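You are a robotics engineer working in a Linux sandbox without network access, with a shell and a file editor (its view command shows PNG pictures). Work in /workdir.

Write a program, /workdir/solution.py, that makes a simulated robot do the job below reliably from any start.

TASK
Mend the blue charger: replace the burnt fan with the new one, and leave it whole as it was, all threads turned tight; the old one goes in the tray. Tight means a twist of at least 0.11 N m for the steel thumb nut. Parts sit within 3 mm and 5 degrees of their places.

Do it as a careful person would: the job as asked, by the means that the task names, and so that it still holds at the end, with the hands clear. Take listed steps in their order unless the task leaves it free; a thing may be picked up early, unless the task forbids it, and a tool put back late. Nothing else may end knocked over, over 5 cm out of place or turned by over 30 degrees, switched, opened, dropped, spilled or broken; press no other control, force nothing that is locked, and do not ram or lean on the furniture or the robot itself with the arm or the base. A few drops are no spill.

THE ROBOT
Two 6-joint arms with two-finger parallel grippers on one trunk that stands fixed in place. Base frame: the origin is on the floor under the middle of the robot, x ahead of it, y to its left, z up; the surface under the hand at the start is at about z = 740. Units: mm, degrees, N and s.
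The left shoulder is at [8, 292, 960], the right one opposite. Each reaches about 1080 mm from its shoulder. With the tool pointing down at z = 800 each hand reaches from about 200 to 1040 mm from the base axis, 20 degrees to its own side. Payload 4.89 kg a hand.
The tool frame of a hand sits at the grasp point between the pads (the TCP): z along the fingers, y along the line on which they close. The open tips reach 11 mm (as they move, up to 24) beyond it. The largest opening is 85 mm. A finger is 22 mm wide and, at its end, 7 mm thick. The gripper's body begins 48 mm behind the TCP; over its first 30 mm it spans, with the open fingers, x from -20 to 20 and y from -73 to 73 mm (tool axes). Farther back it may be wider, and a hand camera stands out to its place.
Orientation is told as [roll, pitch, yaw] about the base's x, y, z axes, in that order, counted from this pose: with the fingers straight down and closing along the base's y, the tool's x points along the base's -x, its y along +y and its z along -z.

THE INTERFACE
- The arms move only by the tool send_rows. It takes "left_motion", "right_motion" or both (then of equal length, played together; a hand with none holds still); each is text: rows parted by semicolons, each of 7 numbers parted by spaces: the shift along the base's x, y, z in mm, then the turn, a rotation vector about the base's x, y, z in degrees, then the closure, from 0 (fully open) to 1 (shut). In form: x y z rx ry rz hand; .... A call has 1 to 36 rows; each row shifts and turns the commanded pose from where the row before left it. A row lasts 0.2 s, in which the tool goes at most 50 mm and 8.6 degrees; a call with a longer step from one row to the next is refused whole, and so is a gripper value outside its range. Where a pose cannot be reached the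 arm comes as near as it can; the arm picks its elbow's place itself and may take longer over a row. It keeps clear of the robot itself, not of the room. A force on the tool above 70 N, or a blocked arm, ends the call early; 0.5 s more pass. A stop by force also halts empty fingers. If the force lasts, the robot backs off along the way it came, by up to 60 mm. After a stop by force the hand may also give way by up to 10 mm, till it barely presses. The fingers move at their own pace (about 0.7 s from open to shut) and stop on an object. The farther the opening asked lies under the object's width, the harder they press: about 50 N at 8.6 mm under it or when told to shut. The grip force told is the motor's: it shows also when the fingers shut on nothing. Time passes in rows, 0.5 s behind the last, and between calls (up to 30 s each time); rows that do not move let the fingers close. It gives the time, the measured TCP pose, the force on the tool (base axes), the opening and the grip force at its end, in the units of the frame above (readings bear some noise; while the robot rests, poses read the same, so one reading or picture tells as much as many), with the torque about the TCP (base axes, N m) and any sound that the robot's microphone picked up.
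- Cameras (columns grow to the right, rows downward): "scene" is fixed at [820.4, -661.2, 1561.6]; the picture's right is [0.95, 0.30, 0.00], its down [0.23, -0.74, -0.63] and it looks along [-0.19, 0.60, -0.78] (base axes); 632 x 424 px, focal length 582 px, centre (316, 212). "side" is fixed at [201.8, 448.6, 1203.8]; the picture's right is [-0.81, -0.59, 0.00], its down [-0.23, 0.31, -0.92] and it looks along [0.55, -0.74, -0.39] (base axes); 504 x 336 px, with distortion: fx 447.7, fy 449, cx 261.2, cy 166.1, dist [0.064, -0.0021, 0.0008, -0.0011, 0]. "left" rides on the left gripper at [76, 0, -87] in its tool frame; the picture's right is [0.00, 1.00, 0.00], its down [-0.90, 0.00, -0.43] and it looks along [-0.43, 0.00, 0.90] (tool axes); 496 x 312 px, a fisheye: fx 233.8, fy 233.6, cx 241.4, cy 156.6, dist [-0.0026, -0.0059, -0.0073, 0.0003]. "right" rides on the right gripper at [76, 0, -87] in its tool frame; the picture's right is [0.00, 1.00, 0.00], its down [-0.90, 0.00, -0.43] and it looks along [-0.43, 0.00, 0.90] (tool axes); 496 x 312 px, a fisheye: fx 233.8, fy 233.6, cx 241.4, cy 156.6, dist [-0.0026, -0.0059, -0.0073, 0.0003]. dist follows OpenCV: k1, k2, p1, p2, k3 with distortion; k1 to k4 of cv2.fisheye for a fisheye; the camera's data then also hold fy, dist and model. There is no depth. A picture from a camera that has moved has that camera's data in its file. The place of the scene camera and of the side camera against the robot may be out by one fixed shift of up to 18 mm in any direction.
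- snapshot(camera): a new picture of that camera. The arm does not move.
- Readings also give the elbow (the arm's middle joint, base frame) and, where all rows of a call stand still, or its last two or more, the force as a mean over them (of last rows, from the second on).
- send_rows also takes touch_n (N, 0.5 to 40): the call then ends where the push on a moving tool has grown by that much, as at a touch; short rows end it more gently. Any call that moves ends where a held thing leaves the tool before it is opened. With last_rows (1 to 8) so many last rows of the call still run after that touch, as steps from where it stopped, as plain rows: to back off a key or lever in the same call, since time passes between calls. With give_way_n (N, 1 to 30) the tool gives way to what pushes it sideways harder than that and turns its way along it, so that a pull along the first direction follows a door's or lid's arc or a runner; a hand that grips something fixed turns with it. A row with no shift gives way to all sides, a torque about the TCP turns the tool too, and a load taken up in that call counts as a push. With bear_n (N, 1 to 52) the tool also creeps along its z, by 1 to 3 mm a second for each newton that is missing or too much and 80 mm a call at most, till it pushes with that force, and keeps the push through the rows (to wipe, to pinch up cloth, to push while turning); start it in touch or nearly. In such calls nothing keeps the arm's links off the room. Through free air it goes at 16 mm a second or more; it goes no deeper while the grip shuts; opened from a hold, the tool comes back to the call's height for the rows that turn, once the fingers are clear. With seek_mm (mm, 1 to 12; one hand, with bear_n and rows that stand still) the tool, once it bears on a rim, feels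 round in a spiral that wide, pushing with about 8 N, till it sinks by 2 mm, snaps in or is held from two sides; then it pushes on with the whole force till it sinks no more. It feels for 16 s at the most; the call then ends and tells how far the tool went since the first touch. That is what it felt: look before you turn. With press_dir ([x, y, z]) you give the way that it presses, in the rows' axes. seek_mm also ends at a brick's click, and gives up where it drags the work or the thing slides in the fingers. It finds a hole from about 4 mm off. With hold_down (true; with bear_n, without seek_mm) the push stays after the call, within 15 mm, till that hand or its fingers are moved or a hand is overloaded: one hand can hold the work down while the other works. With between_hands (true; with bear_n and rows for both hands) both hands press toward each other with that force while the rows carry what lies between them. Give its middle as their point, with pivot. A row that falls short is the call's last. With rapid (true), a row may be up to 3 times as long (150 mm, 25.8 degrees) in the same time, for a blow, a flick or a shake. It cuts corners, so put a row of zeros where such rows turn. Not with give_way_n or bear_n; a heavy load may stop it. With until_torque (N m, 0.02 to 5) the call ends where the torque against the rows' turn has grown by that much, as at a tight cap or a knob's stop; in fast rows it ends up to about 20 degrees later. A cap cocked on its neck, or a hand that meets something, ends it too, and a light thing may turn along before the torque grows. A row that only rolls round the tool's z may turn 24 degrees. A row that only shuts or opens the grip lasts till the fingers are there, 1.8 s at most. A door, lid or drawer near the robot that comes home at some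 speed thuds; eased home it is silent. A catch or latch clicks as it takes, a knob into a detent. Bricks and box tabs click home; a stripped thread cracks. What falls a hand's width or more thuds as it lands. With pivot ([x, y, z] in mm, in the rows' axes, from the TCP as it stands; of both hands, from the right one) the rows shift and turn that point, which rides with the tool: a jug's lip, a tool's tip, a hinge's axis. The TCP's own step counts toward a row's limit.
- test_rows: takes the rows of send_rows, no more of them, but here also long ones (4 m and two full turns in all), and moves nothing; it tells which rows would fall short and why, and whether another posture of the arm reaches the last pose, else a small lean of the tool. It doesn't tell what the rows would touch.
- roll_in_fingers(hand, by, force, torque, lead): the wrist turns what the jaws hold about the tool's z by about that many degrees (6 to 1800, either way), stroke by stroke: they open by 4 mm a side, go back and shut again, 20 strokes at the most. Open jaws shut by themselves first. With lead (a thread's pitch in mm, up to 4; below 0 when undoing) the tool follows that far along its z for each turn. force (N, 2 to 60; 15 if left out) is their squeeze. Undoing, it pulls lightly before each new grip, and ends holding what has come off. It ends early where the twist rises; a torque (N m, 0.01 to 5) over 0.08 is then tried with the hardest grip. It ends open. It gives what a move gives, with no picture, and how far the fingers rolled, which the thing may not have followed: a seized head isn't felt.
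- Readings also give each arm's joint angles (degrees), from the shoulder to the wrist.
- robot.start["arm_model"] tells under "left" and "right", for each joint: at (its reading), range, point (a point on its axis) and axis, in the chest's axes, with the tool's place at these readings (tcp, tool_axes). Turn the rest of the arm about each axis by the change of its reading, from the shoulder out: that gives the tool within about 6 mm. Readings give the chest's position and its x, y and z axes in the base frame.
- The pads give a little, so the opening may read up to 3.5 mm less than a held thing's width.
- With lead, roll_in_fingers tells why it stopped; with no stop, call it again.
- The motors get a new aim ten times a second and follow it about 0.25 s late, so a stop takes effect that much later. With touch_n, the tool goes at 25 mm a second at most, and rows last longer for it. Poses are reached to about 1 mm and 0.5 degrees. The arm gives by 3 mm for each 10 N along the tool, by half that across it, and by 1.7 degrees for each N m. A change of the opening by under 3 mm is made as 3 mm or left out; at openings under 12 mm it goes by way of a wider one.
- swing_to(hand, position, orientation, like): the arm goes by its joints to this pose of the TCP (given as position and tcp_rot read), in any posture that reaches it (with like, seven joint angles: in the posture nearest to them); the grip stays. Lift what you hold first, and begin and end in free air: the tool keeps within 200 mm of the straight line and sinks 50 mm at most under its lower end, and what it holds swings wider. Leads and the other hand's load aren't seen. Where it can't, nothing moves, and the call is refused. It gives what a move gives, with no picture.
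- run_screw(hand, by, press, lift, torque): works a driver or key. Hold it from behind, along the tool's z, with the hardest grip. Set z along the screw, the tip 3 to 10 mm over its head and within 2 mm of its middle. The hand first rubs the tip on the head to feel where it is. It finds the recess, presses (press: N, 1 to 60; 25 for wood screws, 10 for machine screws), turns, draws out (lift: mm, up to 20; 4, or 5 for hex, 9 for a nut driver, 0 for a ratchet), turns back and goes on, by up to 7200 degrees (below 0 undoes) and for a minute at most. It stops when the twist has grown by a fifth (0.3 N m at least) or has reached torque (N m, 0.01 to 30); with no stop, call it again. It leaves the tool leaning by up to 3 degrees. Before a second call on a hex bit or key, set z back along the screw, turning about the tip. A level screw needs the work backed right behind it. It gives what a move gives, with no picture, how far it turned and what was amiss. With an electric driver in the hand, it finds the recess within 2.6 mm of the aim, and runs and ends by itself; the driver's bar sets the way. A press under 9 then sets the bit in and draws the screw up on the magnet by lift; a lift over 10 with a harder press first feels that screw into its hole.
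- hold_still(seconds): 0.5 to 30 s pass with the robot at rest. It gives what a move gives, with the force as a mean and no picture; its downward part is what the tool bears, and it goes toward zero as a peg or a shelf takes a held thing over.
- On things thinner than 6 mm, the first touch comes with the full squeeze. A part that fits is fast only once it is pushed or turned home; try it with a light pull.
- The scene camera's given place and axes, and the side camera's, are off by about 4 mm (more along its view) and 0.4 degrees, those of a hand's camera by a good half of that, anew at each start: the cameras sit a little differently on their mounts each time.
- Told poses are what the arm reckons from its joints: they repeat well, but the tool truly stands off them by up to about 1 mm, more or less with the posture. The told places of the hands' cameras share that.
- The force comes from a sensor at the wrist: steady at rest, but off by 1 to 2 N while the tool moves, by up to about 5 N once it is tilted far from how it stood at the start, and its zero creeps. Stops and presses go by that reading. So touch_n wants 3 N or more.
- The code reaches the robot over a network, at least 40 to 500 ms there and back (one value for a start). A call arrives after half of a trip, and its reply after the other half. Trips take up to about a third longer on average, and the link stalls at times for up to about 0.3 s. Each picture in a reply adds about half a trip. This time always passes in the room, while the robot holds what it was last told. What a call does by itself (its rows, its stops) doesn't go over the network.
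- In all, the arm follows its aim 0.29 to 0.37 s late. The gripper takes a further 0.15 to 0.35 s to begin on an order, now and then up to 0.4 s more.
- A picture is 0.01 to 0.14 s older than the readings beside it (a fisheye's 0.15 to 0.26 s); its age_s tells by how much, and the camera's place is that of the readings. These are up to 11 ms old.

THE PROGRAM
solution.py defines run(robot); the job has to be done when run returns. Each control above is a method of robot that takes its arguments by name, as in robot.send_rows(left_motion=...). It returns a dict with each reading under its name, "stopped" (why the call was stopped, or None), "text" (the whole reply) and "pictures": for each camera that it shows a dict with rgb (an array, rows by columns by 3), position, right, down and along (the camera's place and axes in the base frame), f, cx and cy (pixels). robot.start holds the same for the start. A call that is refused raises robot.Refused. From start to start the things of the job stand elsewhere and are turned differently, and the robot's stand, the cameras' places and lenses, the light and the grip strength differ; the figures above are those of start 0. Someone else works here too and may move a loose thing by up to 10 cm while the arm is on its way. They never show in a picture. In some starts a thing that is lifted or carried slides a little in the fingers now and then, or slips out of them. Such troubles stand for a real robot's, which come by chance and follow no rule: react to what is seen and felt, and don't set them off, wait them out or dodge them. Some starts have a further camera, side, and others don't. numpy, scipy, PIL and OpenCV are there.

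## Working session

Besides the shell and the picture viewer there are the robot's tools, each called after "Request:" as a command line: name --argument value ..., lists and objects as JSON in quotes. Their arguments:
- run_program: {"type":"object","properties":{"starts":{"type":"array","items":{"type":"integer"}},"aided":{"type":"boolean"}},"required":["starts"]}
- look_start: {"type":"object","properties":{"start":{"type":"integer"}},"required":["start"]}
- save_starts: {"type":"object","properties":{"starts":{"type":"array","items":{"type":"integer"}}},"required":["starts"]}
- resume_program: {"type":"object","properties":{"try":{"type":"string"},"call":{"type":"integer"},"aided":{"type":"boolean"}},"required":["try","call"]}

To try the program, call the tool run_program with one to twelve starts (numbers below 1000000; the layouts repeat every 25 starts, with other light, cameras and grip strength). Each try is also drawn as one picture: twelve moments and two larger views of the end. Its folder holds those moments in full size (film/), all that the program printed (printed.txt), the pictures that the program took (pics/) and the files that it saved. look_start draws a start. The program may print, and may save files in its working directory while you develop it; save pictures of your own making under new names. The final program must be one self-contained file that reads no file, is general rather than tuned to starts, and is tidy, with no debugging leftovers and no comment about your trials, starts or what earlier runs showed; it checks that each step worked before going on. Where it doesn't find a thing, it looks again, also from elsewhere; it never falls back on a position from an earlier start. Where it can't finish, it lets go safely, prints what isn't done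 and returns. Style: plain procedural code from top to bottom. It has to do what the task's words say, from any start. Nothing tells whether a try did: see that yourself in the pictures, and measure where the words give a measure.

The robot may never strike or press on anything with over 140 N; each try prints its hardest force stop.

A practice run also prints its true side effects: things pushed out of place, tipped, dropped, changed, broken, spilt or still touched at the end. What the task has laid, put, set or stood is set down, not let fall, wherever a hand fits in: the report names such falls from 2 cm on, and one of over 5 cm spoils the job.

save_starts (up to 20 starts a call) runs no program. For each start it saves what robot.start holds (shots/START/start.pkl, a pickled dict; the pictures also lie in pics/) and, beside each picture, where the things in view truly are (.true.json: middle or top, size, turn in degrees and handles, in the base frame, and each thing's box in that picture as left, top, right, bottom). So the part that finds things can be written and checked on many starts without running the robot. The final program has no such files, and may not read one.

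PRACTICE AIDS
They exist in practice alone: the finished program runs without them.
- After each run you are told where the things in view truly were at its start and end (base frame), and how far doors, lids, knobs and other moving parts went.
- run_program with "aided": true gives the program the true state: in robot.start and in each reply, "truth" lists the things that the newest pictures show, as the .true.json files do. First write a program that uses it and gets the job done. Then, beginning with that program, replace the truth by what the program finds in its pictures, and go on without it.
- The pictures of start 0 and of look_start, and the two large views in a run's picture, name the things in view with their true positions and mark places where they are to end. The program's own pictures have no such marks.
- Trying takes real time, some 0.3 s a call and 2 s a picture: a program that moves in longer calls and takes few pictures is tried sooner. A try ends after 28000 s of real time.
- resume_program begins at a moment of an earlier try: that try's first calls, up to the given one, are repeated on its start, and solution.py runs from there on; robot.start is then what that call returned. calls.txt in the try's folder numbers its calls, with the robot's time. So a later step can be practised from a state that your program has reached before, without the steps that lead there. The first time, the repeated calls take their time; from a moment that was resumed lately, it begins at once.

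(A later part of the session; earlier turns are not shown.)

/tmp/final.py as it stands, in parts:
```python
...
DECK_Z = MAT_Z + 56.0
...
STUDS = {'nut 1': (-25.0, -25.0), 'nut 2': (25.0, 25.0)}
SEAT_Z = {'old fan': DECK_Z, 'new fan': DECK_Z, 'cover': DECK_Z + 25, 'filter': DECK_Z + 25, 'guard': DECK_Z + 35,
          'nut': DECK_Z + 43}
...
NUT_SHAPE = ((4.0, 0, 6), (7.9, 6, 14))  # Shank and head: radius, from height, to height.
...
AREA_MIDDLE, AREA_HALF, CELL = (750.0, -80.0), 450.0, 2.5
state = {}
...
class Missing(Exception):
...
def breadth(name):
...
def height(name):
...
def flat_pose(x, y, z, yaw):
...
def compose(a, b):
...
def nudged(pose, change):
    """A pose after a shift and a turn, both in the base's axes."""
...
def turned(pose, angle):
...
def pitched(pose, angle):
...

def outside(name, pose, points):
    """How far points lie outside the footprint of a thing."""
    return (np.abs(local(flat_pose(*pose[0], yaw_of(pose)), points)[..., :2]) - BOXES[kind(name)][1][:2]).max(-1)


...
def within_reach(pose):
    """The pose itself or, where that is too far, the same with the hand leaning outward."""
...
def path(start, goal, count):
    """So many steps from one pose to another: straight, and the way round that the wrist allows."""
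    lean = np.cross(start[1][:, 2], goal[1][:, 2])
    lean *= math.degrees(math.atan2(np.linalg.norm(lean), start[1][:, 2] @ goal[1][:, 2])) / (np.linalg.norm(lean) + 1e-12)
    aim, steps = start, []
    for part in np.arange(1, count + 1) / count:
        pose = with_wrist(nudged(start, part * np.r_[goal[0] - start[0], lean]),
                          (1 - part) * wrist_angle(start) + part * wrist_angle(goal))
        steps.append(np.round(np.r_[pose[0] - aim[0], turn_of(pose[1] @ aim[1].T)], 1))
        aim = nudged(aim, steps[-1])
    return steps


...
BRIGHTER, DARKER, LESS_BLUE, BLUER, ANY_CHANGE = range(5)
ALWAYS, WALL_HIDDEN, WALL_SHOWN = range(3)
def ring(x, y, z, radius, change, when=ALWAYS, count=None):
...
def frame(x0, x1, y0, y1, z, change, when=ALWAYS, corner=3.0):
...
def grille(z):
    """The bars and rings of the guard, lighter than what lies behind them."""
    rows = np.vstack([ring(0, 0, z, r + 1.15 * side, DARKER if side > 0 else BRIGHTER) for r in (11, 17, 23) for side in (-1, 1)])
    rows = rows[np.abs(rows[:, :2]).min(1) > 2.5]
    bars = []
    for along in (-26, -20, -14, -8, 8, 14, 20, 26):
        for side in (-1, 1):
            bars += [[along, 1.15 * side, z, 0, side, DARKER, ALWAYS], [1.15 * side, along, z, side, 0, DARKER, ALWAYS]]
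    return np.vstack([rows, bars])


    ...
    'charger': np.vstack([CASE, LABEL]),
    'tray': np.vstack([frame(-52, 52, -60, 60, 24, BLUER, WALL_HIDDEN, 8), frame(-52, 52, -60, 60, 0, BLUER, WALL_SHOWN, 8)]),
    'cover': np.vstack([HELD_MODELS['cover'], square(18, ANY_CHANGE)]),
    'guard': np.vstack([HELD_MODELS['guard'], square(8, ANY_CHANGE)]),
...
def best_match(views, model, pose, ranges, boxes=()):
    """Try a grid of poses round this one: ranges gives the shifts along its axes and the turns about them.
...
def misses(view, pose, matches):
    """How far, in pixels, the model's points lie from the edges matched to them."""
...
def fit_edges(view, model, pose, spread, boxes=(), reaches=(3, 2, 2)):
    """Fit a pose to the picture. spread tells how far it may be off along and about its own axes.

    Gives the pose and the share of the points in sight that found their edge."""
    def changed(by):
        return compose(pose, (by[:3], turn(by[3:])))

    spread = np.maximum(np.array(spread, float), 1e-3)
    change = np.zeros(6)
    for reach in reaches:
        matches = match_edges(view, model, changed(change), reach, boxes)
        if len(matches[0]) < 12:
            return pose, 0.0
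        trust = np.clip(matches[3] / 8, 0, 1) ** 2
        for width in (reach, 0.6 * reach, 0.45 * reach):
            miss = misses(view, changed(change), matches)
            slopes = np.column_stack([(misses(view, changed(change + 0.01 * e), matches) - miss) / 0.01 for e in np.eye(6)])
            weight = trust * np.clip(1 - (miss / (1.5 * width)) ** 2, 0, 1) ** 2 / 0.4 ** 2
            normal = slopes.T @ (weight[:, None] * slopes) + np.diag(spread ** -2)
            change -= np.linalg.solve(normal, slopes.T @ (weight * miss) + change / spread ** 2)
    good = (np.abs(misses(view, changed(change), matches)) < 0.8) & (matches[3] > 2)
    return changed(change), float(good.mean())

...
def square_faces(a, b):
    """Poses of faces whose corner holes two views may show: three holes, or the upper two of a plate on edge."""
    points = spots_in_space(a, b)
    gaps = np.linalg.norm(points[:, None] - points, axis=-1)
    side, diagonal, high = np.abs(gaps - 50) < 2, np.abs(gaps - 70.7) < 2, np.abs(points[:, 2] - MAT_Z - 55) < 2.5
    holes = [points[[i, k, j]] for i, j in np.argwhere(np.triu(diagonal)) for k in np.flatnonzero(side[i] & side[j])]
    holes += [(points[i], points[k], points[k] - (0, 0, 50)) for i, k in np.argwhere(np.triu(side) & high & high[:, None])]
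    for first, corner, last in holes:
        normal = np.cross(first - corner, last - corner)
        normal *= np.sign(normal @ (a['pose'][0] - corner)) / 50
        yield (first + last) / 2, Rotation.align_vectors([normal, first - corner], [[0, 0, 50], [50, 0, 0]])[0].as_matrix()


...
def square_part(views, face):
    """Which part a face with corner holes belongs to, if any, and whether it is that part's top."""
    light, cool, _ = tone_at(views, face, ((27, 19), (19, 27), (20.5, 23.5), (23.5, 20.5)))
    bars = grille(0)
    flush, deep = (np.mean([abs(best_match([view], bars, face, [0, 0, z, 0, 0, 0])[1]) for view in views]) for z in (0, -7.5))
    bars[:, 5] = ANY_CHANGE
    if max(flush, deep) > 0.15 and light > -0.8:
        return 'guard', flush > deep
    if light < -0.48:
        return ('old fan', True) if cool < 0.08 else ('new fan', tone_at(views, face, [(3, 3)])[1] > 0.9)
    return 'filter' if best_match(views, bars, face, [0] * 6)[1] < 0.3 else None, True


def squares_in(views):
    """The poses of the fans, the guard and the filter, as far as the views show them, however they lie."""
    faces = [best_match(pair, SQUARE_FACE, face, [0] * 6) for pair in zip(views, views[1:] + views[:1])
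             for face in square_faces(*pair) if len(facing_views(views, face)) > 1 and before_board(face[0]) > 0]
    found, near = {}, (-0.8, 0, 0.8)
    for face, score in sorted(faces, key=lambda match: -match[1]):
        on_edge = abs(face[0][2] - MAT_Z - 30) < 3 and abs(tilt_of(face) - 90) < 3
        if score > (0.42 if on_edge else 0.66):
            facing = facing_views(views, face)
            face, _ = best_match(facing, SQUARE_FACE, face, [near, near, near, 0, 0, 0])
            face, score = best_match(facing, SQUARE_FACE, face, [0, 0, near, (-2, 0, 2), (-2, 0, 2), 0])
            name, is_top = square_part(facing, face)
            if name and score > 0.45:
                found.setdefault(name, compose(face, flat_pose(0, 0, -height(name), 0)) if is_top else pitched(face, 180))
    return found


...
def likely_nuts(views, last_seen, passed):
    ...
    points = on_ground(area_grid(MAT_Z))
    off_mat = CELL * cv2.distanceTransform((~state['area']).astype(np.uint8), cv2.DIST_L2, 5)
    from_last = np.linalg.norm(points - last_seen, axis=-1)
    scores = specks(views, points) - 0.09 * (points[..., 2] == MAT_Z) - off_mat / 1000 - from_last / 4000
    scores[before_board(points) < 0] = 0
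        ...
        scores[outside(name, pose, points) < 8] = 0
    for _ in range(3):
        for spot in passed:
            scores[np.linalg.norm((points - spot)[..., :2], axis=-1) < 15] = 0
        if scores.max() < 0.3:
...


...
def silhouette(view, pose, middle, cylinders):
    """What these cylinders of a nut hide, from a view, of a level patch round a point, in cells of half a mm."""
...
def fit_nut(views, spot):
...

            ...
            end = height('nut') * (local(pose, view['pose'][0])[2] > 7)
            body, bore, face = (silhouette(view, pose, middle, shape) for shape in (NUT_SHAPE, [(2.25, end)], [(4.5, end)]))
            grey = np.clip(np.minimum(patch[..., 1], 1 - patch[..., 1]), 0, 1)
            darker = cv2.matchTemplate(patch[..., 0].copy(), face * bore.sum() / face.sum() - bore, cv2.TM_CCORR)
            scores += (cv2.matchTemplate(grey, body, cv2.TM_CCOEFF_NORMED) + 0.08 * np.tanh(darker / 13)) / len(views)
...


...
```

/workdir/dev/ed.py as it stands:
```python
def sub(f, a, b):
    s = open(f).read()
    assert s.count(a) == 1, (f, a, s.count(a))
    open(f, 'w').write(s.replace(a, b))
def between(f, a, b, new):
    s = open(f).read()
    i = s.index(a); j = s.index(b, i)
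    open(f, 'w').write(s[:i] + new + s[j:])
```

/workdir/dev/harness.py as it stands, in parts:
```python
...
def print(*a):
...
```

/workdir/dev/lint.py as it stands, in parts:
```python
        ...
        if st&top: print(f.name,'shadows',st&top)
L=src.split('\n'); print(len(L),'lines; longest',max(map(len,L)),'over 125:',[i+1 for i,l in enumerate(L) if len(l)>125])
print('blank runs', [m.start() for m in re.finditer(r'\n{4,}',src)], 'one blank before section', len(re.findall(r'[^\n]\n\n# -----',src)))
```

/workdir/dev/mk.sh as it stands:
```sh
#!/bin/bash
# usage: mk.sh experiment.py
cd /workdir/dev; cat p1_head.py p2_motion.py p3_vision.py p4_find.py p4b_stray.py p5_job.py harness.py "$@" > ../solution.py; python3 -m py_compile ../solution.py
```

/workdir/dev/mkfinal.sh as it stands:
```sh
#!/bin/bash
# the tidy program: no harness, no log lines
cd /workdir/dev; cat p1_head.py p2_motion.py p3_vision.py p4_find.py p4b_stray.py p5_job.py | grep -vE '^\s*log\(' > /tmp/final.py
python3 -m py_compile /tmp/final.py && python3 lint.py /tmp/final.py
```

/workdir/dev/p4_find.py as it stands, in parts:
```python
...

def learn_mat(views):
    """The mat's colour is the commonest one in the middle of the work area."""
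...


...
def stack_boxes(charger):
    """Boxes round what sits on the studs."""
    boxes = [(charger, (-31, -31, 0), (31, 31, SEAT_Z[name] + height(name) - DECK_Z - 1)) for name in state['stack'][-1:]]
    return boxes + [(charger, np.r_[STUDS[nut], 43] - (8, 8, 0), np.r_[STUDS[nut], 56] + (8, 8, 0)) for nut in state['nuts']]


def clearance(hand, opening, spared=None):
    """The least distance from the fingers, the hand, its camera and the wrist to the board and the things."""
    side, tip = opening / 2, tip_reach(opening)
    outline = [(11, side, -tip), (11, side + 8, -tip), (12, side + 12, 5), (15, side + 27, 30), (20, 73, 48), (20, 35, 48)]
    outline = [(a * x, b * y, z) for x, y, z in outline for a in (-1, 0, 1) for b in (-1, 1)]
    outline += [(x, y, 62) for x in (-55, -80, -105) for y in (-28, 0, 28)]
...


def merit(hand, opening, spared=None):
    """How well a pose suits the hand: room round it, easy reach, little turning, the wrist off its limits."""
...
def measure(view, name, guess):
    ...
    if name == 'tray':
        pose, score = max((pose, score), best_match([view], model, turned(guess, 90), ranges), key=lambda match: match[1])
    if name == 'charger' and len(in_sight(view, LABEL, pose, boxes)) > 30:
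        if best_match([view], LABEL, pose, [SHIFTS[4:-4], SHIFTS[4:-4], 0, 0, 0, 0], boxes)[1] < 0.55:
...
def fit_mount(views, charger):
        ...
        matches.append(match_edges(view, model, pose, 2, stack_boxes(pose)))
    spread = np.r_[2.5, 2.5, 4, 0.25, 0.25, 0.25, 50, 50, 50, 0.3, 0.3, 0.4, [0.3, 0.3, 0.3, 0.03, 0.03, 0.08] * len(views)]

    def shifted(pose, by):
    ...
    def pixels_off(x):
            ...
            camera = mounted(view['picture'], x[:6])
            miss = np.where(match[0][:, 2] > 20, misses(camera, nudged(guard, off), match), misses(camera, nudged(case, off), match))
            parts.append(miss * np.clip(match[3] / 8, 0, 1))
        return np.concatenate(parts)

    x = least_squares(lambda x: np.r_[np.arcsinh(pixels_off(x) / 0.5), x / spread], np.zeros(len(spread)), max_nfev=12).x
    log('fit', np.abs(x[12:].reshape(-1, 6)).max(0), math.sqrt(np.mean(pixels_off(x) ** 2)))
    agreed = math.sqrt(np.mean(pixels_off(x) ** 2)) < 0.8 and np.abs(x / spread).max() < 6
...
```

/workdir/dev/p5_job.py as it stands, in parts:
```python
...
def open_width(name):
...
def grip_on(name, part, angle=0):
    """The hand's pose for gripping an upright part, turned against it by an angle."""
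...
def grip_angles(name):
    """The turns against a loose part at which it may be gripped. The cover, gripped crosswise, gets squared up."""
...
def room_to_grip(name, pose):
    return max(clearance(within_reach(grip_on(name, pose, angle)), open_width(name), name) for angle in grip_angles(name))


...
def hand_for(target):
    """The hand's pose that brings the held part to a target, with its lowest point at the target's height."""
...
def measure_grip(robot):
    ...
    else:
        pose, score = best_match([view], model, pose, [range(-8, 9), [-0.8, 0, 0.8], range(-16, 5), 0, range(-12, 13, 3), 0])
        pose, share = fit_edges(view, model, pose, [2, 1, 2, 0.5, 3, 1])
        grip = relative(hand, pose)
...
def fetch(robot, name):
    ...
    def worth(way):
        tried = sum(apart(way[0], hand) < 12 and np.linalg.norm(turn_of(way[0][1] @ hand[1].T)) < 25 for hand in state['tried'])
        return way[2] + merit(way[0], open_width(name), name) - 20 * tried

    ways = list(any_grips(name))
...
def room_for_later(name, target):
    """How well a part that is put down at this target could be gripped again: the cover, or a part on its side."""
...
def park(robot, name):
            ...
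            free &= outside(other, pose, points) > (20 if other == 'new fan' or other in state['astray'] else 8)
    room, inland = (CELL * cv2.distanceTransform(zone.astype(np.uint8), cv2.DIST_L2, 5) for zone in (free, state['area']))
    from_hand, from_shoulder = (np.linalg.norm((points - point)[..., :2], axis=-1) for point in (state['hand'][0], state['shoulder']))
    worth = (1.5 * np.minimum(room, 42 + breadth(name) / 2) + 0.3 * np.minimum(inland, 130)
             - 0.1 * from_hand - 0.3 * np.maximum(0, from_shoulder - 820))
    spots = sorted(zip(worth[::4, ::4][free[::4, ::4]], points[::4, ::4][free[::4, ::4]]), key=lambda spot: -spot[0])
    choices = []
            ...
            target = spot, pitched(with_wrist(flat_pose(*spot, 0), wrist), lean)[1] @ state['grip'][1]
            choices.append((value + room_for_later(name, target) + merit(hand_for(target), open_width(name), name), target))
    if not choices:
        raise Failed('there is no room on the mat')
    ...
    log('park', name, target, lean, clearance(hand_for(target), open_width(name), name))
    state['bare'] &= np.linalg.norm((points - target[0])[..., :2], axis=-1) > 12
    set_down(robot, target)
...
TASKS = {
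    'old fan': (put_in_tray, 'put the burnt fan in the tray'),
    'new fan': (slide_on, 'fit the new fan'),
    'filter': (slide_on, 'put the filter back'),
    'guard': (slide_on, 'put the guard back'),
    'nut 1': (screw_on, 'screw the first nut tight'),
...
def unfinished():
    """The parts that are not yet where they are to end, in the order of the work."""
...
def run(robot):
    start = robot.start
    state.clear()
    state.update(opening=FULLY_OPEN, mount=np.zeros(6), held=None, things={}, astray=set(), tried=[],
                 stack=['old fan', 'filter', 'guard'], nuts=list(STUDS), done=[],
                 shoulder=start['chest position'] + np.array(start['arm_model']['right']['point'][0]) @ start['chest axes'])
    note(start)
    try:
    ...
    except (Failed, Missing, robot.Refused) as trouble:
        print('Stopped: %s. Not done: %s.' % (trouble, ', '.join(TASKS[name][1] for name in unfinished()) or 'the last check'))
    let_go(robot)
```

```bash
cd /workdir/dev; python3 - <<'EOF'
from ed import *
s=open('p4_find.py').read(); open('p4_find.py','w').write('\n\n'+s.strip('\n')+'\n')
s=open('p3_vision.py').read(); open('p3_vision.py','w').write('\n\n'+s.strip('\n')+'\n')
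s=open('p2_motion.py').read(); open('p2_motion.py','w').write('\n\n'+s.strip('\n')+'\n')
for f in ('p4b_stray.py','p5_job.py'):
    s=open(f).read(); open(f,'w').write('\n\n'+s.strip('\n')+'\n')
s=open('p1_head.py').read(); open('p1_head.py','w').write(s.strip('\n')+'\n')
sub('p2_motion.py', '''    lean *= math.degrees(math.atan2(np.linalg.norm(lean), start[1][:, 2] @ goal[1][:, 2])) / (np.linalg.norm(lean) + 1e-12)
''', '''    sine = np.linalg.norm(lean) + 1e-12
    lean *= math.degrees(math.atan2(sine, start[1][:, 2] @ goal[1][:, 2])) / sine
''')
sub('p3_vision.py', '''    rows = np.vstack([ring(0, 0, z, r + 1.15 * side, DARKER if side > 0 else BRIGHTER) for r in (11, 17, 23) for side in (-1, 1)])
''', '''    rows = np.vstack([ring(0, 0, z, radius + 1.15 * side, DARKER if side > 0 else BRIGHTER)
                      for radius in (11, 17, 23) for side in (-1, 1)])
''')
sub('p3_vision.py', '''BLUER, WALL_HIDDEN, 8), frame(-52, 52, -60, 60, 0,''', '''BLUER, WALL_HIDDEN, 8),
                       frame(-52, 52, -60, 60, 0,''')
sub('p3_vision.py', '''            slopes = np.column_stack([(misses(view, changed(change + 0.01 * e), matches) - miss) / 0.01 for e in np.eye(6)])
''', '''            slopes = np.array([misses(view, changed(change + 0.01 * e), matches) - miss for e in np.eye(6)]).T / 0.01
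''')
sub('p4_find.py', '''    boxes = [(charger, (-31, -31, 0), (31, 31, SEAT_Z[name] + height(name) - DECK_Z - 1)) for name in state['stack'][-1:]]
    return boxes + [(charger, np.r_[STUDS[nut], 43] - (8, 8, 0), np.r_[STUDS[nut], 56] + (8, 8, 0)) for nut in state['nuts']]
''', '''    boxes = [((-31, -31, 0), (31, 31, SEAT_Z[name] + height(name) - DECK_Z - 1)) for name in state['stack'][-1:]]
    boxes += [(np.r_[STUDS[nut], 43] - (8, 8, 0), np.r_[STUDS[nut], 56] + (8, 8, 0)) for nut in state['nuts']]
    return [(charger, *box) for box in boxes]
''')
sub('p4_find.py', '''(12, side + 12, 5), (15, side + 27, 30), (20, 73, 48)''', '''(12, side + 12, 5), (15, side + 27, 30),
               (20, 73, 48)''')
sub('p4_find.py', '''        pose, score = max((pose, score), best_match([view], model, turned(guess, 90), ranges), key=lambda match: match[1])
''', '''        crosswise = best_match([view], model, turned(guess, 90), ranges)
        pose, score = max((pose, score), crosswise, key=lambda match: match[1])
''')
sub('p4_find.py', '''    spread = np.r_[2.5, 2.5, 4, 0.25, 0.25, 0.25, 50, 50, 50, 0.3, 0.3, 0.4, [0.3, 0.3, 0.3, 0.03, 0.03, 0.08] * len(views)]
''', '''    spread = np.r_[[2.5, 2.5, 4, 0.25, 0.25, 0.25], [50, 50, 50], [0.3, 0.3, 0.4],
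                   [0.3, 0.3, 0.3, 0.03, 0.03, 0.08] * len(views)]
''')
sub('p4_find.py', '''            miss = np.where(match[0][:, 2] > 20, misses(camera, nudged(guard, off), match), misses(camera, nudged(case, off), match))
''', '''            miss = np.where(match[0][:, 2] > 20, *(misses(camera, nudged(pose, off), match) for pose in (guard, case)))
''')
sub('p4_find.py', '''    x = least_squares(lambda x: np.r_[np.arcsinh(pixels_off(x) / 0.5), x / spread], np.zeros(len(spread)), max_nfev=12).x
''', '''    x = least_squares(lambda x: np.r_[np.arcsinh(pixels_off(x) / 0.5), x / spread], 0 * spread, max_nfev=12).x
''')
sub('p4b_stray.py', '''    holes += [(points[i], points[k], points[k] - (0, 0, 50)) for i, k in np.argwhere(np.triu(side) & high & high[:, None])]
''', '''    holes += [(points[i], points[k], points[k] - (0, 0, 50))
              for i, k in np.argwhere(np.triu(side) & high & high[:, None])]
''')
sub('p4b_stray.py', '''        yield (first + last) / 2, Rotation.align_vectors([normal, first - corner], [[0, 0, 50], [50, 0, 0]])[0].as_matrix()
''', '''        axes = Rotation.align_vectors([normal, first - corner], [[0, 0, 50], [50, 0, 0]])[0].as_matrix()
        yield (first + last) / 2, axes
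''')
sub('p4b_stray.py', '''[1]) for view in views]) for z in (0, -7.5))
''', '''[1]) for view in views])
                   for z in (0, -7.5))
''')
sub('p4b_stray.py', '''                found.setdefault(name, compose(face, flat_pose(0, 0, -height(name), 0)) if is_top else pitched(face, 180))
''', '''                pose = compose(face, flat_pose(0, 0, -height(name), 0)) if is_top else pitched(face, 180)
                found.setdefault(name, pose)
''')
sub('p4b_stray.py', '''            body, bore, face = (silhouette(view, pose, middle, shape) for shape in (NUT_SHAPE, [(2.25, end)], [(4.5, end)]))
''', '''            body, bore, face = (silhouette(view, pose, middle, shape)
                                for shape in (NUT_SHAPE, [(2.25, end)], [(4.5, end)]))
''')
sub('p5_job.py', '''    return max(clearance(within_reach(grip_on(name, pose, angle)), open_width(name), name) for angle in grip_angles(name))
''', '''    hands = [within_reach(grip_on(name, pose, angle)) for angle in grip_angles(name)]
    return max(clearance(hand, open_width(name), name) for hand in hands)
''')
sub('p5_job.py', '''        pose, score = best_match([view], model, pose, [range(-8, 9), [-0.8, 0, 0.8], range(-16, 5), 0, range(-12, 13, 3), 0])
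''', '''        ranges = [range(-8, 9), [-0.8, 0, 0.8], range(-16, 5), 0, range(-12, 13, 3), 0]
        pose, score = best_match([view], model, pose, ranges)
''')
sub('p5_job.py', '''[1].T)) < 25 for hand in state['tried'])
''', '''[1].T)) < 25
                    for hand in state['tried'])
''')
sub('p1_head.py', '''def outside(name''', '''def distances(points, point):
    """The level distances of points from one point."""
    return np.linalg.norm((points - point)[..., :2], axis=-1)


def outside(name''')
sub('p4_find.py', '''def learn_mat(''', '''def depth_in(zone):
    """How far each point of the area's grid lies inside a zone."""
    return CELL * cv2.distanceTransform(zone.astype(np.uint8), cv2.DIST_L2, 5)


def learn_mat(''')
sub('p5_job.py', '''    room, inland = (CELL * cv2.distanceTransform(zone.astype(np.uint8), cv2.DIST_L2, 5) for zone in (free, state['area']))
    from_hand, from_shoulder = (np.linalg.norm((points - point)[..., :2], axis=-1) for point in (state['hand'][0], state['shoulder']))
    worth = (1.5 * np.minimum(room, 42 + breadth(name) / 2) + 0.3 * np.minimum(inland, 130)
             - 0.1 * from_hand - 0.3 * np.maximum(0, from_shoulder - 820))
''', '''    worth = (1.5 * np.minimum(depth_in(free), 42 + breadth(name) / 2) + 0.3 * np.minimum(depth_in(state['area']), 130)
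             - 0.1 * distances(points, state['hand'][0]) - 0.3 * np.maximum(0, distances(points, state['shoulder']) - 820))
''')
sub('p5_job.py', '''np.linalg.norm((points - target[0])[..., :2], axis=-1) > 12''', '''distances(points, target[0]) > 12''')
sub('p4b_stray.py', '''np.linalg.norm((points - spot)[..., :2], axis=-1) < 15''', '''distances(points, spot) < 15''')
sub('p4b_stray.py', '''    off_mat = CELL * cv2.distanceTransform((~state['area']).astype(np.uint8), cv2.DIST_L2, 5)
    from_last = np.linalg.norm(points - last_seen, axis=-1)
''', '''    off_mat, from_last = depth_in(~state['area']), np.linalg.norm(points - last_seen, axis=-1)
''')
sub('p5_job.py', '''            choices.append((value + room_for_later(name, target) + merit(hand_for(target), open_width(name), name), target))
''', '''            for_hand = room_for_later(name, target) + merit(hand_for(target), open_width(name), name)
            choices.append((value + for_hand, target))
''')
sub('p5_job.py', '''    state.clear()
''', '''    shoulder = start['chest position'] + np.array(start['arm_model']['right']['point'][0]) @ start['chest axes']
    state.clear()
''')
sub('p5_job.py', '''nuts=list(STUDS), done=[],
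                 shoulder=start['chest position'] + np.array(start['arm_model']['right']['point'][0]) @ start['chest axes'])
''', '''nuts=list(STUDS), done=[], shoulder=shoulder)
''')
sub('p5_job.py', '''        print('Stopped: %s. Not done: %s.' % (trouble, ', '.join(TASKS[name][1] for name in unfinished()) or 'the last check'))
''', '''        left_over = ', '.join(TASKS[name][1] for name in unfinished()) or 'the last check'
        print('Stopped: %s. Not done: %s.' % (trouble, left_over))
''')
EOF
sed -i 's/len(l)>125/len(l)>120/; s/over 125/over 120/' lint.py; ./mkfinal.sh; awk 'length($0)>120 {print NR": "$0}' /tmp/final.py
```

```text
unused top: []
1724 lines; longest 123 over 120: [1440]
blank runs [] one blank before section 0
1440:              - 0.1 * distances(points, state['hand'][0]) - 0.3 * np.maximum(0, distances(points, state['shoulder']) - 820))
```

```bash
cd /workdir/dev; python3 - <<'EOF'
from ed import *
sub('p5_job.py', '''             - 0.1 * distances(points, state['hand'][0]) - 0.3 * np.maximum(0, distances(points, state['shoulder']) - 820))
''', '''             - 0.1 * distances(points, state['hand'][0])
             - 0.3 * np.maximum(0, distances(points, state['shoulder']) - 820))
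''')
EOF
./mkfinal.sh; ./mk.sh; df -h /workdir | tail -1; du -sh /workdir/runs
```

```text
unused top: []
1725 lines; longest 120 over 120: []
blank runs [] one blank before section 0
/dev/vda        252G   11G   71G  13% /
8.6G	/workdir/runs
```

Request:
run_program --starts '[525,526,527,528,529,530,531,532,533,534,535,536]'

```text
start 525: the program ran to its end; ended at 747 s after 383 calls; force stops 0; side effects: none; picture: runs/047_start525/film.png
truly, at the start (base frame, mm): blue charger middle [622.0, -146.0, 795.0], turned -86.0 degrees; new fan middle [823.0, -61.0, 754.0], turned -100.0 degrees; white dust filter middle [622.0, -146.0, 828.0], turned -86.0 degrees; grey finger guard middle [622.0, -146.0, 837.0], turned -86.0 degrees; steel thumb nut middle [595.0, -123.0, 848.0], turned -86.0 degrees; steel thumb nut middle [648.0, -169.0, 848.0], turned -86.0 degrees; burnt fan middle [622.0, -150.0, 810.0], turned -86.0 degrees; tray top [710.0, 40.0, 746.0], turned -90.0 degrees; brown return box right front ear middle [607.0, 250.0, 741.0], turned to -0.0 degrees (shut 90.0, open 0.0); silver finned converter middle [694.0, 160.0, 752.0], turned 3.0 degrees; brown return box right side middle [676.0, 249.0, 741.0], turned to 0.0 degrees (shut 90.0, open 0.0); brown return box inner wall middle [563.0, 350.0, 741.0], turned to 0.0 degrees (shut 90.0, open 0.0); brown return box wall top middle [585.0, 350.0, 741.0], turned to -0.0 degrees (shut 90.0, open 0.0); brown return box front wall middle [608.0, 350.0, 741.0], turned to -0.0 degrees (shut 90.0, open 0.0); brown return box right back ear middle [743.0, 250.0, 741.0], turned to 0.0 degrees (shut 90.0, open 0.0); tray middle [710.0, 40.0, 754.0], turned -90.0 degrees
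truly, at the end (base frame, mm): blue charger middle [622.0, -146.0, 795.0], turned -86.0 degrees; new fan middle [622.0, -150.0, 810.0], turned -86.0 degrees; white dust filter middle [622.0, -145.0, 828.0], turned -85.0 degrees; grey finger guard middle [622.0, -145.0, 837.0], turned -85.0 degrees; steel thumb nut middle [595.0, -122.0, 848.0], turned 19.0 degrees; steel thumb nut middle [648.0, -169.0, 848.0], turned 168.0 degrees; burnt fan middle [710.0, 40.0, 758.0], turned -90.0 degrees; tray top [710.0, 40.0, 746.0], turned -90.0 degrees; tray middle [710.0, 40.0, 754.0], turned -90.0 degrees; silver finned converter middle [694.0, 160.0, 752.0], turned 3.0 degrees; brown return box right side middle [676.0, 249.0, 741.0], turned to 0.0 degrees (shut 90.0, open 0.0); brown return box right back ear middle [743.0, 250.0, 741.0], turned to 0.0 degrees (shut 90.0, open 0.0); fan leaflet middle [1015.0, -146.0, 874.0], turned -93.0 degrees; brown return box left front ear middle [607.0, 450.0, 741.0], turned to -0.0 degrees (shut 90.0, open 0.0); brown return box right front ear middle [607.0, 250.0, 741.0], turned to -0.0 degrees (shut 90.0, open 0.0); brown return box inner wall middle [563.0, 350.0, 741.0], turned to 0.0 degrees (shut 90.0, open 0.0)
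truly, parts that move: brown return box right front ear turns from 90 (shut) to 0 (open) degrees: -0 at the start, -0 to -0 on the way, -0 at the end; brown return box right side turns from 90 (shut) to 0 (open) degrees: 0 at the start, 0 to 0 on the way, 0 at the end; brown return box inner wall turns from 90 (shut) to 0 (open) degrees: 0 at the start, 0 to 0 on the way, 0 at the end; brown return box wall top turns from 90 (shut) to 0 (open) degrees: -0 at the start, -0 to -0 on the way, -0 at the end; brown return box front wall turns from 90 (shut) to 0 (open) degrees: -0 at the start, -0 to -0 on the way, -0 at the end; brown return box right back ear turns from 90 (shut) to 0 (open) degrees: 0 at the start, 0 to 0 on the way, 0 at the end; brown return box left front ear turns from 90 (shut) to 0 (open) degrees: -0 at the start, -0 to -0 on the way, -0 at the end; brown return box left side turns from 90 (shut) to 0 (open) degrees: 0 at the start, 0 to 0 on the way, 0 at the end
Done: the new fan is in, both nuts are tight and the burnt fan is in the tray.

start 526: the program ran to its end; ended at 1222 s after 583 calls; force stops 0; side effects: none; picture: runs/047_start526/film.png
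truly, at the start (base frame, mm): blue charger middle [657.0, -105.0, 795.0], turned -97.0 degrees; new fan middle [596.0, -269.0, 754.0], turned 53.0 degrees; white dust filter middle [657.0, -105.0, 828.0], turned -97.0 degrees; grey finger guard middle [657.0, -105.0, 837.0], turned -97.0 degrees; steel thumb nut middle [636.0, -77.0, 848.0], turned -97.0 degrees; steel thumb nut middle [679.0, -133.0, 848.0], turned -97.0 degrees; burnt fan middle [657.0, -110.0, 810.0], turned -97.0 degrees; tray top [660.0, 90.0, 746.0], turned -90.0 degrees; silver finned converter middle [644.0, 210.0, 752.0], turned 3.0 degrees; tray middle [660.0, 90.0, 754.0], turned -90.0 degrees; brown return box right front ear middle [557.0, 300.0, 741.0], turned to -0.0 degrees (shut 90.0, open 0.0); brown return box right side middle [626.0, 299.0, 741.0], turned to 0.0 degrees (shut 90.0, open 0.0); brown return box right back ear middle [693.0, 300.0, 741.0], turned to 0.0 degrees (shut 90.0, open 0.0); brown return box wall top middle [535.0, 400.0, 741.0], turned to -0.0 degrees (shut 90.0, open 0.0); brown return box front wall middle [558.0, 400.0, 741.0], turned to -0.0 degrees (shut 90.0, open 0.0); brown return box inner wall middle [513.0, 400.0, 741.0], turned to 0.0 degrees (shut 90.0, open 0.0)
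truly, at the end (base frame, mm): blue charger middle [657.0, -105.0, 795.0], turned -98.0 degrees; new fan middle [656.0, -109.0, 810.0], turned -98.0 degrees; white dust filter middle [657.0, -104.0, 828.0], turned -98.0 degrees; grey finger guard middle [657.0, -104.0, 837.0], turned -98.0 degrees; steel thumb nut middle [635.0, -77.0, 848.0], turned 178.0 degrees; steel thumb nut middle [678.0, -133.0, 848.0], turned 59.0 degrees; burnt fan middle [659.0, 90.0, 758.0], turned -90.0 degrees; tray top [660.0, 90.0, 746.0], turned -90.0 degrees; tray middle [660.0, 90.0, 754.0], turned -90.0 degrees; silver finned converter middle [644.0, 210.0, 752.0], turned 3.0 degrees; brown return box inner wall middle [513.0, 400.0, 741.0], turned to 0.0 degrees (shut 90.0, open 0.0); brown return box left front ear middle [557.0, 500.0, 741.0], turned to -0.0 degrees (shut 90.0, open 0.0); brown return box wall top middle [535.0, 400.0, 741.0], turned to -0.0 degrees (shut 90.0, open 0.0); brown return box front wall middle [558.0, 400.0, 741.0], turned to -0.0 degrees (shut 90.0, open 0.0); brown return box right side middle [626.0, 299.0, 741.0], turned to 0.0 degrees (shut 90.0, open 0.0); brown return box right back ear middle [693.0, 300.0, 741.0], turned to 0.0 degrees (shut 90.0, open 0.0)
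truly, parts that move: brown return box right front ear turns from 90 (shut) to 0 (open) degrees: -0 at the start, -0 to -0 on the way, -0 at the end; brown return box right side turns from 90 (shut) to 0 (open) degrees: 0 at the start, 0 to 0 on the way, 0 at the end; brown return box right back ear turns from 90 (shut) to 0 (open) degrees: 0 at the start, 0 to 0 on the way, 0 at the end; brown return box wall top turns from 90 (shut) to 0 (open) degrees: -0 at the start, -0 to -0 on the way, -0 at the end; brown return box front wall turns from 90 (shut) to 0 (open) degrees: -0 at the start, -0 to -0 on the way, -0 at the end; brown return box inner wall turns from 90 (shut) to 0 (open) degrees: 0 at the start, 0 to 0 on the way, 0 at the end; brown return box left front ear turns from 90 (shut) to 0 (open) degrees: -0 at the start, -0 to -0 on the way, -0 at the end; brown return box left side turns from 90 (shut) to 0 (open) degrees: 0 at the start, 0 to 0 on the way, 0 at the end
Mishap: the nut 2 slipped out of the fingers.
Done: the new fan is in, both nuts are tight and the burnt fan is in the tray.

start 527: the program ran to its end; ended at 1311 s after 800 calls; force stops 0; side effects: none; picture: runs/047_start527/film.png
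truly, at the start (base frame, mm): blue charger middle [630.0, -51.0, 795.0], turned -77.0 degrees; new fan middle [794.0, -9.0, 754.0], turned 57.0 degrees; white dust filter middle [630.0, -51.0, 828.0], turned -77.0 degrees; grey finger guard middle [630.0, -51.0, 837.0], turned -77.0 degrees; steel thumb nut middle [600.0, -33.0, 848.0], turned -77.0 degrees; steel thumb nut middle [660.0, -70.0, 848.0], turned -77.0 degrees; burnt fan middle [631.0, -56.0, 810.0], turned -77.0 degrees; tray top [709.0, 190.0, 746.0], turned -90.0 degrees; silver finned converter middle [694.0, 311.0, 752.0], turned 3.0 degrees; brown return box right front ear middle [606.0, 400.0, 741.0], turned to -0.0 degrees (shut 90.0, open 0.0); tray middle [709.0, 190.0, 754.0], turned -90.0 degrees; brown return box right side middle [676.0, 400.0, 741.0], turned to 0.0 degrees (shut 90.0, open 0.0); brown return box inner wall middle [563.0, 500.0, 741.0], turned to 0.0 degrees (shut 90.0, open 0.0)
truly, at the end (base frame, mm): blue charger middle [630.0, -51.0, 795.0], turned -76.0 degrees; new fan middle [631.0, -56.0, 810.0], turned -76.0 degrees; white dust filter middle [630.0, -51.0, 828.0], turned -76.0 degrees; grey finger guard middle [630.0, -51.0, 837.0], turned -76.0 degrees; steel thumb nut middle [599.0, -33.0, 848.0], turned -60.0 degrees; steel thumb nut middle [660.0, -69.0, 848.0], turned 25.0 degrees; burnt fan middle [709.0, 190.0, 758.0], turned -90.0 degrees; tray top [709.0, 190.0, 746.0], turned -90.0 degrees; tray middle [709.0, 190.0, 754.0], turned -90.0 degrees; silver finned converter middle [694.0, 311.0, 752.0], turned 3.0 degrees; brown return box inner wall middle [563.0, 500.0, 741.0], turned to 0.0 degrees (shut 90.0, open 0.0); brown return box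 wall top middle [585.0, 500.0, 741.0], turned to -0.0 degrees (shut 90.0, open 0.0); brown return box right side middle [676.0, 400.0, 741.0], turned to 0.0 degrees (shut 90.0, open 0.0); brown return box right back ear middle [743.0, 400.0, 741.0], turned to 0.0 degrees (shut 90.0, open 0.0); brown return box front wall middle [607.0, 500.0, 741.0], turned to -0.0 degrees (shut 90.0, open 0.0); brown return box right front ear middle [606.0, 400.0, 741.0], turned to -0.0 degrees (shut 90.0, open 0.0)
truly, parts that move: brown return box right front ear turns from 90 (shut) to 0 (open) degrees: -0 at the start, -0 to -0 on the way, -0 at the end; brown return box right side turns from 90 (shut) to 0 (open) degrees: 0 at the start, 0 to 0 on the way, 0 at the end; brown return box inner wall turns from 90 (shut) to 0 (open) degrees: 0 at the start, 0 to 0 on the way, 0 at the end; brown return box wall top turns from 90 (shut) to 0 (open) degrees: -0 at the start, -0 to -0 on the way, -0 at the end; brown return box front wall turns from 90 (shut) to 0 (open) degrees: -0 at the start, -0 to -0 on the way, -0 at the end; brown return box left front ear turns from 90 (shut) to 0 (open) degrees: -0 at the start, -0 to -0 on the way, -0 at the end; brown return box left side turns from 90 (shut) to 0 (open) degrees: 0 at the start, 0 to 0 on the way, 0 at the end; brown return box right back ear turns from 90 (shut) to 0 (open) degrees: 0 at the start, 0 to 0 on the way, 0 at the end
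Mishap: the nut 1 has moved.
Mishap: the nut 1 slipped out of the fingers.
Mishap: the nut 1 slipped out of the fingers.
Done: the new fan is in, both nuts are tight and the burnt fan is in the tray.

start 528: the program ran to its end; ended at 794 s after 394 calls; force stops 0; side effects: none; picture: runs/047_start528/film.png
truly, at the start (base frame, mm): blue charger middle [738.0, -36.0, 795.0], turned -63.0 degrees; new fan middle [802.0, -218.0, 754.0], turned -68.0 degrees; white dust filter middle [738.0, -36.0, 828.0], turned -63.0 degrees; grey finger guard middle [738.0, -36.0, 837.0], turned -63.0 degrees; steel thumb nut middle [704.0, -25.0, 848.0], turned -63.0 degrees; steel thumb nut middle [771.0, -47.0, 848.0], turned -63.0 degrees; burnt fan middle [740.0, -40.0, 810.0], turned -63.0 degrees; tray top [810.0, 140.0, 746.0], turned -90.0 degrees; silver finned converter middle [794.0, 260.0, 752.0], turned 3.0 degrees; brown return box right front ear middle [707.0, 350.0, 741.0], turned to -0.0 degrees (shut 90.0, open 0.0); tray middle [810.0, 140.0, 754.0], turned -90.0 degrees; brown return box right side middle [776.0, 349.0, 741.0], turned to 0.0 degrees (shut 90.0, open 0.0); brown return box inner wall middle [663.0, 450.0, 741.0], turned to 0.0 degrees (shut 90.0, open 0.0); brown return box wall top middle [685.0, 450.0, 741.0], turned to -0.0 degrees (shut 90.0, open 0.0); brown return box right back ear middle [843.0, 350.0, 741.0], turned to 0.0 degrees (shut 90.0, open 0.0); brown return box front wall middle [708.0, 450.0, 741.0], turned to -0.0 degrees (shut 90.0, open 0.0)
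truly, at the end (base frame, mm): blue charger middle [739.0, -36.0, 795.0], turned -62.0 degrees; new fan middle [741.0, -39.0, 810.0], turned -62.0 degrees; white dust filter middle [739.0, -35.0, 828.0], turned -62.0 degrees; grey finger guard middle [740.0, -35.0, 837.0], turned -62.0 degrees; steel thumb nut middle [706.0, -25.0, 848.0], turned 113.0 degrees; steel thumb nut middle [773.0, -46.0, 848.0], turned 173.0 degrees; burnt fan middle [809.0, 140.0, 758.0], turned -90.0 degrees; tray top [809.0, 140.0, 746.0], turned -90.0 degrees; tray middle [809.0, 140.0, 754.0], turned -90.0 degrees; silver finned converter middle [794.0, 260.0, 752.0], turned 3.0 degrees; fan leaflet middle [1086.0, -28.0, 874.0], turned -105.0 degrees; brown return box right side middle [776.0, 349.0, 741.0], turned to 0.0 degrees (shut 90.0, open 0.0); brown return box right back ear middle [843.0, 350.0, 741.0], turned to 0.0 degrees (shut 90.0, open 0.0); brown return box right front ear middle [707.0, 350.0, 741.0], turned to -0.0 degrees (shut 90.0, open 0.0); brown return box right lid wing middle [909.0, 360.0, 741.0], turned to 0.0 degrees (shut 90.0, open 0.0); brown return box inner wall middle [663.0, 450.0, 741.0], turned to 0.0 degrees (shut 90.0, open 0.0)
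truly, parts that move: brown return box right front ear turns from 90 (shut) to 0 (open) degrees: -0 at the start, -0 to -0 on the way, -0 at the end; brown return box right side turns from 90 (shut) to 0 (open) degrees: 0 at the start, 0 to 0 on the way, 0 at the end; brown return box inner wall turns from 90 (shut) to 0 (open) degrees: 0 at the start, 0 to 0 on the way, 0 at the end; brown return box wall top turns from 90 (shut) to 0 (open) degrees: -0 at the start, -0 to -0 on the way, -0 at the end; brown return box right back ear turns from 90 (shut) to 0 (open) degrees: 0 at the start, 0 to 0 on the way, 0 at the end; brown return box front wall turns from 90 (shut) to 0 (open) degrees: -0 at the start, -0 to -0 on the way, -0 at the end; brown return box left front ear turns from 90 (shut) to 0 (open) degrees: -0 at the start, -0 to -0 on the way, -0 at the end; brown return box right lid wing turns from 90 (shut) to 0 (open) degrees: 0 at the start, 0 to 0 on the way, 0 at the end
Done: the new fan is in, both nuts are tight and the burnt fan is in the tray.

start 529: the program ran to its end; ended at 881 s after 412 calls; force stops 0; side effects: none; picture: runs/047_start529/film.png
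truly, at the start (base frame, mm): blue charger middle [852.0, -175.0, 795.0], turned -28.0 degrees; new fan middle [738.0, -354.0, 754.0], turned 158.0 degrees; white dust filter middle [852.0, -175.0, 828.0], turned -28.0 degrees; grey finger guard middle [852.0, -175.0, 837.0], turned -28.0 degrees; steel thumb nut middle [818.0, -186.0, 848.0], turned -28.0 degrees; steel thumb nut middle [886.0, -165.0, 848.0], turned -28.0 degrees; burnt fan middle [856.0, -178.0, 810.0], turned -28.0 degrees; tray top [760.0, -10.0, 746.0], turned -90.0 degrees; brown return box right front ear middle [657.0, 200.0, 741.0], turned to -0.0 degrees (shut 90.0, open 0.0); silver finned converter middle [744.0, 110.0, 752.0], turned 3.0 degrees; brown return box right side middle [726.0, 199.0, 741.0], turned to 0.0 degrees (shut 90.0, open 0.0); brown return box inner wall middle [613.0, 300.0, 741.0], turned to 0.0 degrees (shut 90.0, open 0.0); brown return box wall top middle [635.0, 300.0, 741.0], turned to -0.0 degrees (shut 90.0, open 0.0); brown return box front wall middle [658.0, 300.0, 741.0], turned to -0.0 degrees (shut 90.0, open 0.0); tray middle [760.0, -10.0, 754.0], turned -90.0 degrees
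truly, at the end (base frame, mm): blue charger middle [851.0, -177.0, 795.0], turned -29.0 degrees; new fan middle [856.0, -179.0, 810.0], turned -28.0 degrees; white dust filter middle [852.0, -177.0, 828.0], turned -28.0 degrees; grey finger guard middle [852.0, -177.0, 837.0], turned -28.0 degrees; steel thumb nut middle [817.0, -187.0, 848.0], turned 101.0 degrees; steel thumb nut middle [885.0, -167.0, 848.0], turned 104.0 degrees; burnt fan middle [760.0, -10.0, 758.0], turned -90.0 degrees; tray top [760.0, -10.0, 746.0], turned -90.0 degrees; tray middle [760.0, -10.0, 754.0], turned -90.0 degrees; silver finned converter middle [744.0, 110.0, 752.0], turned 3.0 degrees; brown return box right back ear middle [793.0, 200.0, 741.0], turned to 0.0 degrees (shut 90.0, open 0.0); brown return box right lid wing middle [859.0, 210.0, 741.0], turned to 0.0 degrees (shut 90.0, open 0.0); brown return box right side middle [726.0, 199.0, 741.0], turned to 0.0 degrees (shut 90.0, open 0.0); brown return box right front ear middle [657.0, 200.0, 741.0], turned to -0.0 degrees (shut 90.0, open 0.0); fan leaflet middle [1102.0, -187.0, 874.0], turned -99.0 degrees; brown return box back wall middle [794.0, 300.0, 741.0], turned to 0.0 degrees (shut 90.0, open 0.0)
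truly, parts that move: brown return box right front ear turns from 90 (shut) to 0 (open) degrees: -0 at the start, -0 to -0 on the way, -0 at the end; brown return box right side turns from 90 (shut) to 0 (open) degrees: 0 at the start, 0 to 0 on the way, 0 at the end; brown return box inner wall turns from 90 (shut) to 0 (open) degrees: 0 at the start, 0 to 0 on the way, 0 at the end; brown return box wall top turns from 90 (shut) to 0 (open) degrees: -0 at the start, -0 to -0 on the way, -0 at the end; brown return box front wall turns from 90 (shut) to 0 (open) degrees: -0 at the start, -0 to -0 on the way, -0 at the end; brown return box left front ear turns from 90 (shut) to 0 (open) degrees: -0 at the start, -0 to -0 on the way, -0 at the end; brown return box left side turns from 90 (shut) to 0 (open) degrees: 0 at the start, 0 to 0 on the way, 0 at the end; brown return box right back ear turns from 90 (shut) to 0 (open) degrees: 0 at the start, 0 to 0 on the way, 0 at the end
Mishap: the new fan has moved.
Done: the new fan is in, both nuts are tight and the burnt fan is in the tray.

start 530: the program ran to its end; ended at 759 s after 390 calls; force stops 0; side effects: none; picture: runs/047_start530/film.png
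truly, at the start (base frame, mm): blue charger middle [847.0, -6.0, 795.0], turned -78.0 degrees; new fan middle [684.0, 21.0, 754.0], turned -132.0 degrees; white dust filter middle [847.0, -6.0, 828.0], turned -78.0 degrees; grey finger guard middle [847.0, -6.0, 837.0], turned -78.0 degrees; steel thumb nut middle [817.0, 13.0, 848.0], turned -78.0 degrees; steel thumb nut middle [877.0, -25.0, 848.0], turned -78.0 degrees; burnt fan middle [848.0, -11.0, 810.0], turned -78.0 degrees; tray top [810.0, 190.0, 746.0], turned -90.0 degrees; brown return box right front ear middle [707.0, 400.0, 741.0], turned to -0.0 degrees (shut 90.0, open 0.0); tray middle [810.0, 190.0, 754.0], turned -90.0 degrees; silver finned converter middle [794.0, 310.0, 752.0], turned 3.0 degrees
truly, at the end (base frame, mm): blue charger middle [848.0, -7.0, 795.0], turned -78.0 degrees; new fan middle [850.0, -11.0, 810.0], turned -78.0 degrees; white dust filter middle [849.0, -7.0, 828.0], turned -78.0 degrees; grey finger guard middle [849.0, -7.0, 837.0], turned -78.0 degrees; steel thumb nut middle [819.0, 13.0, 848.0], turned 180.0 degrees; steel thumb nut middle [878.0, -26.0, 848.0], turned 174.0 degrees; burnt fan middle [808.0, 187.0, 758.0], turned -90.0 degrees; tray top [809.0, 190.0, 746.0], turned -90.0 degrees; tray middle [809.0, 190.0, 754.0], turned -90.0 degrees; silver finned converter middle [794.0, 310.0, 752.0], turned 3.0 degrees; fan leaflet middle [1066.0, 34.0, 874.0], turned -87.0 degrees; brown return box right side middle [776.0, 399.0, 741.0], turned to 0.0 degrees (shut 90.0, open 0.0); brown return box right back ear middle [843.0, 400.0, 741.0], turned to 0.0 degrees (shut 90.0, open 0.0); brown return box right front ear middle [707.0, 400.0, 741.0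], turned to -0.0 degrees (shut 90.0, open 0.0); brown return box right lid wing middle [909.0, 410.0, 741.0], turned to 0.0 degrees (shut 90.0, open 0.0); brown return box inner wall middle [663.0, 500.0, 741.0], turned to 0.0 degrees (shut 90.0, open 0.0)
truly, parts that move: brown return box right front ear turns from 90 (shut) to 0 (open) degrees: -0 at the start, -0 to -0 on the way, -0 at the end; brown return box inner wall turns from 90 (shut) to 0 (open) degrees: 0 at the start, 0 to 0 on the way, 0 at the end; brown return box wall top turns from 90 (shut) to 0 (open) degrees: -0 at the start, -0 to -0 on the way, -0 at the end; brown return box front wall turns from 90 (shut) to 0 (open) degrees: -0 at the start, -0 to -0 on the way, -0 at the end; brown return box left front ear turns from 90 (shut) to 0 (open) degrees: -0 at the start, -0 to -0 on the way, -0 at the end; brown return box right back ear turns from 90 (shut) to 0 (open) degrees: 0 at the start, 0 to 0 on the way, 0 at the end; brown return box right side turns from 90 (shut) to 0 (open) degrees: 0 at the start, 0 to 0 on the way, 0 at the end; brown return box right lid wing turns from 90 (shut) to 0 (open) degrees: 0 at the start, 0 to 0 on the way, 0 at the end
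Done: the new fan is in, both nuts are tight and the burnt fan is in the tray.

start 531: the program ran to its end; ended at 830 s after 444 calls; force stops 0; side effects: none; picture: runs/047_start531/film.png
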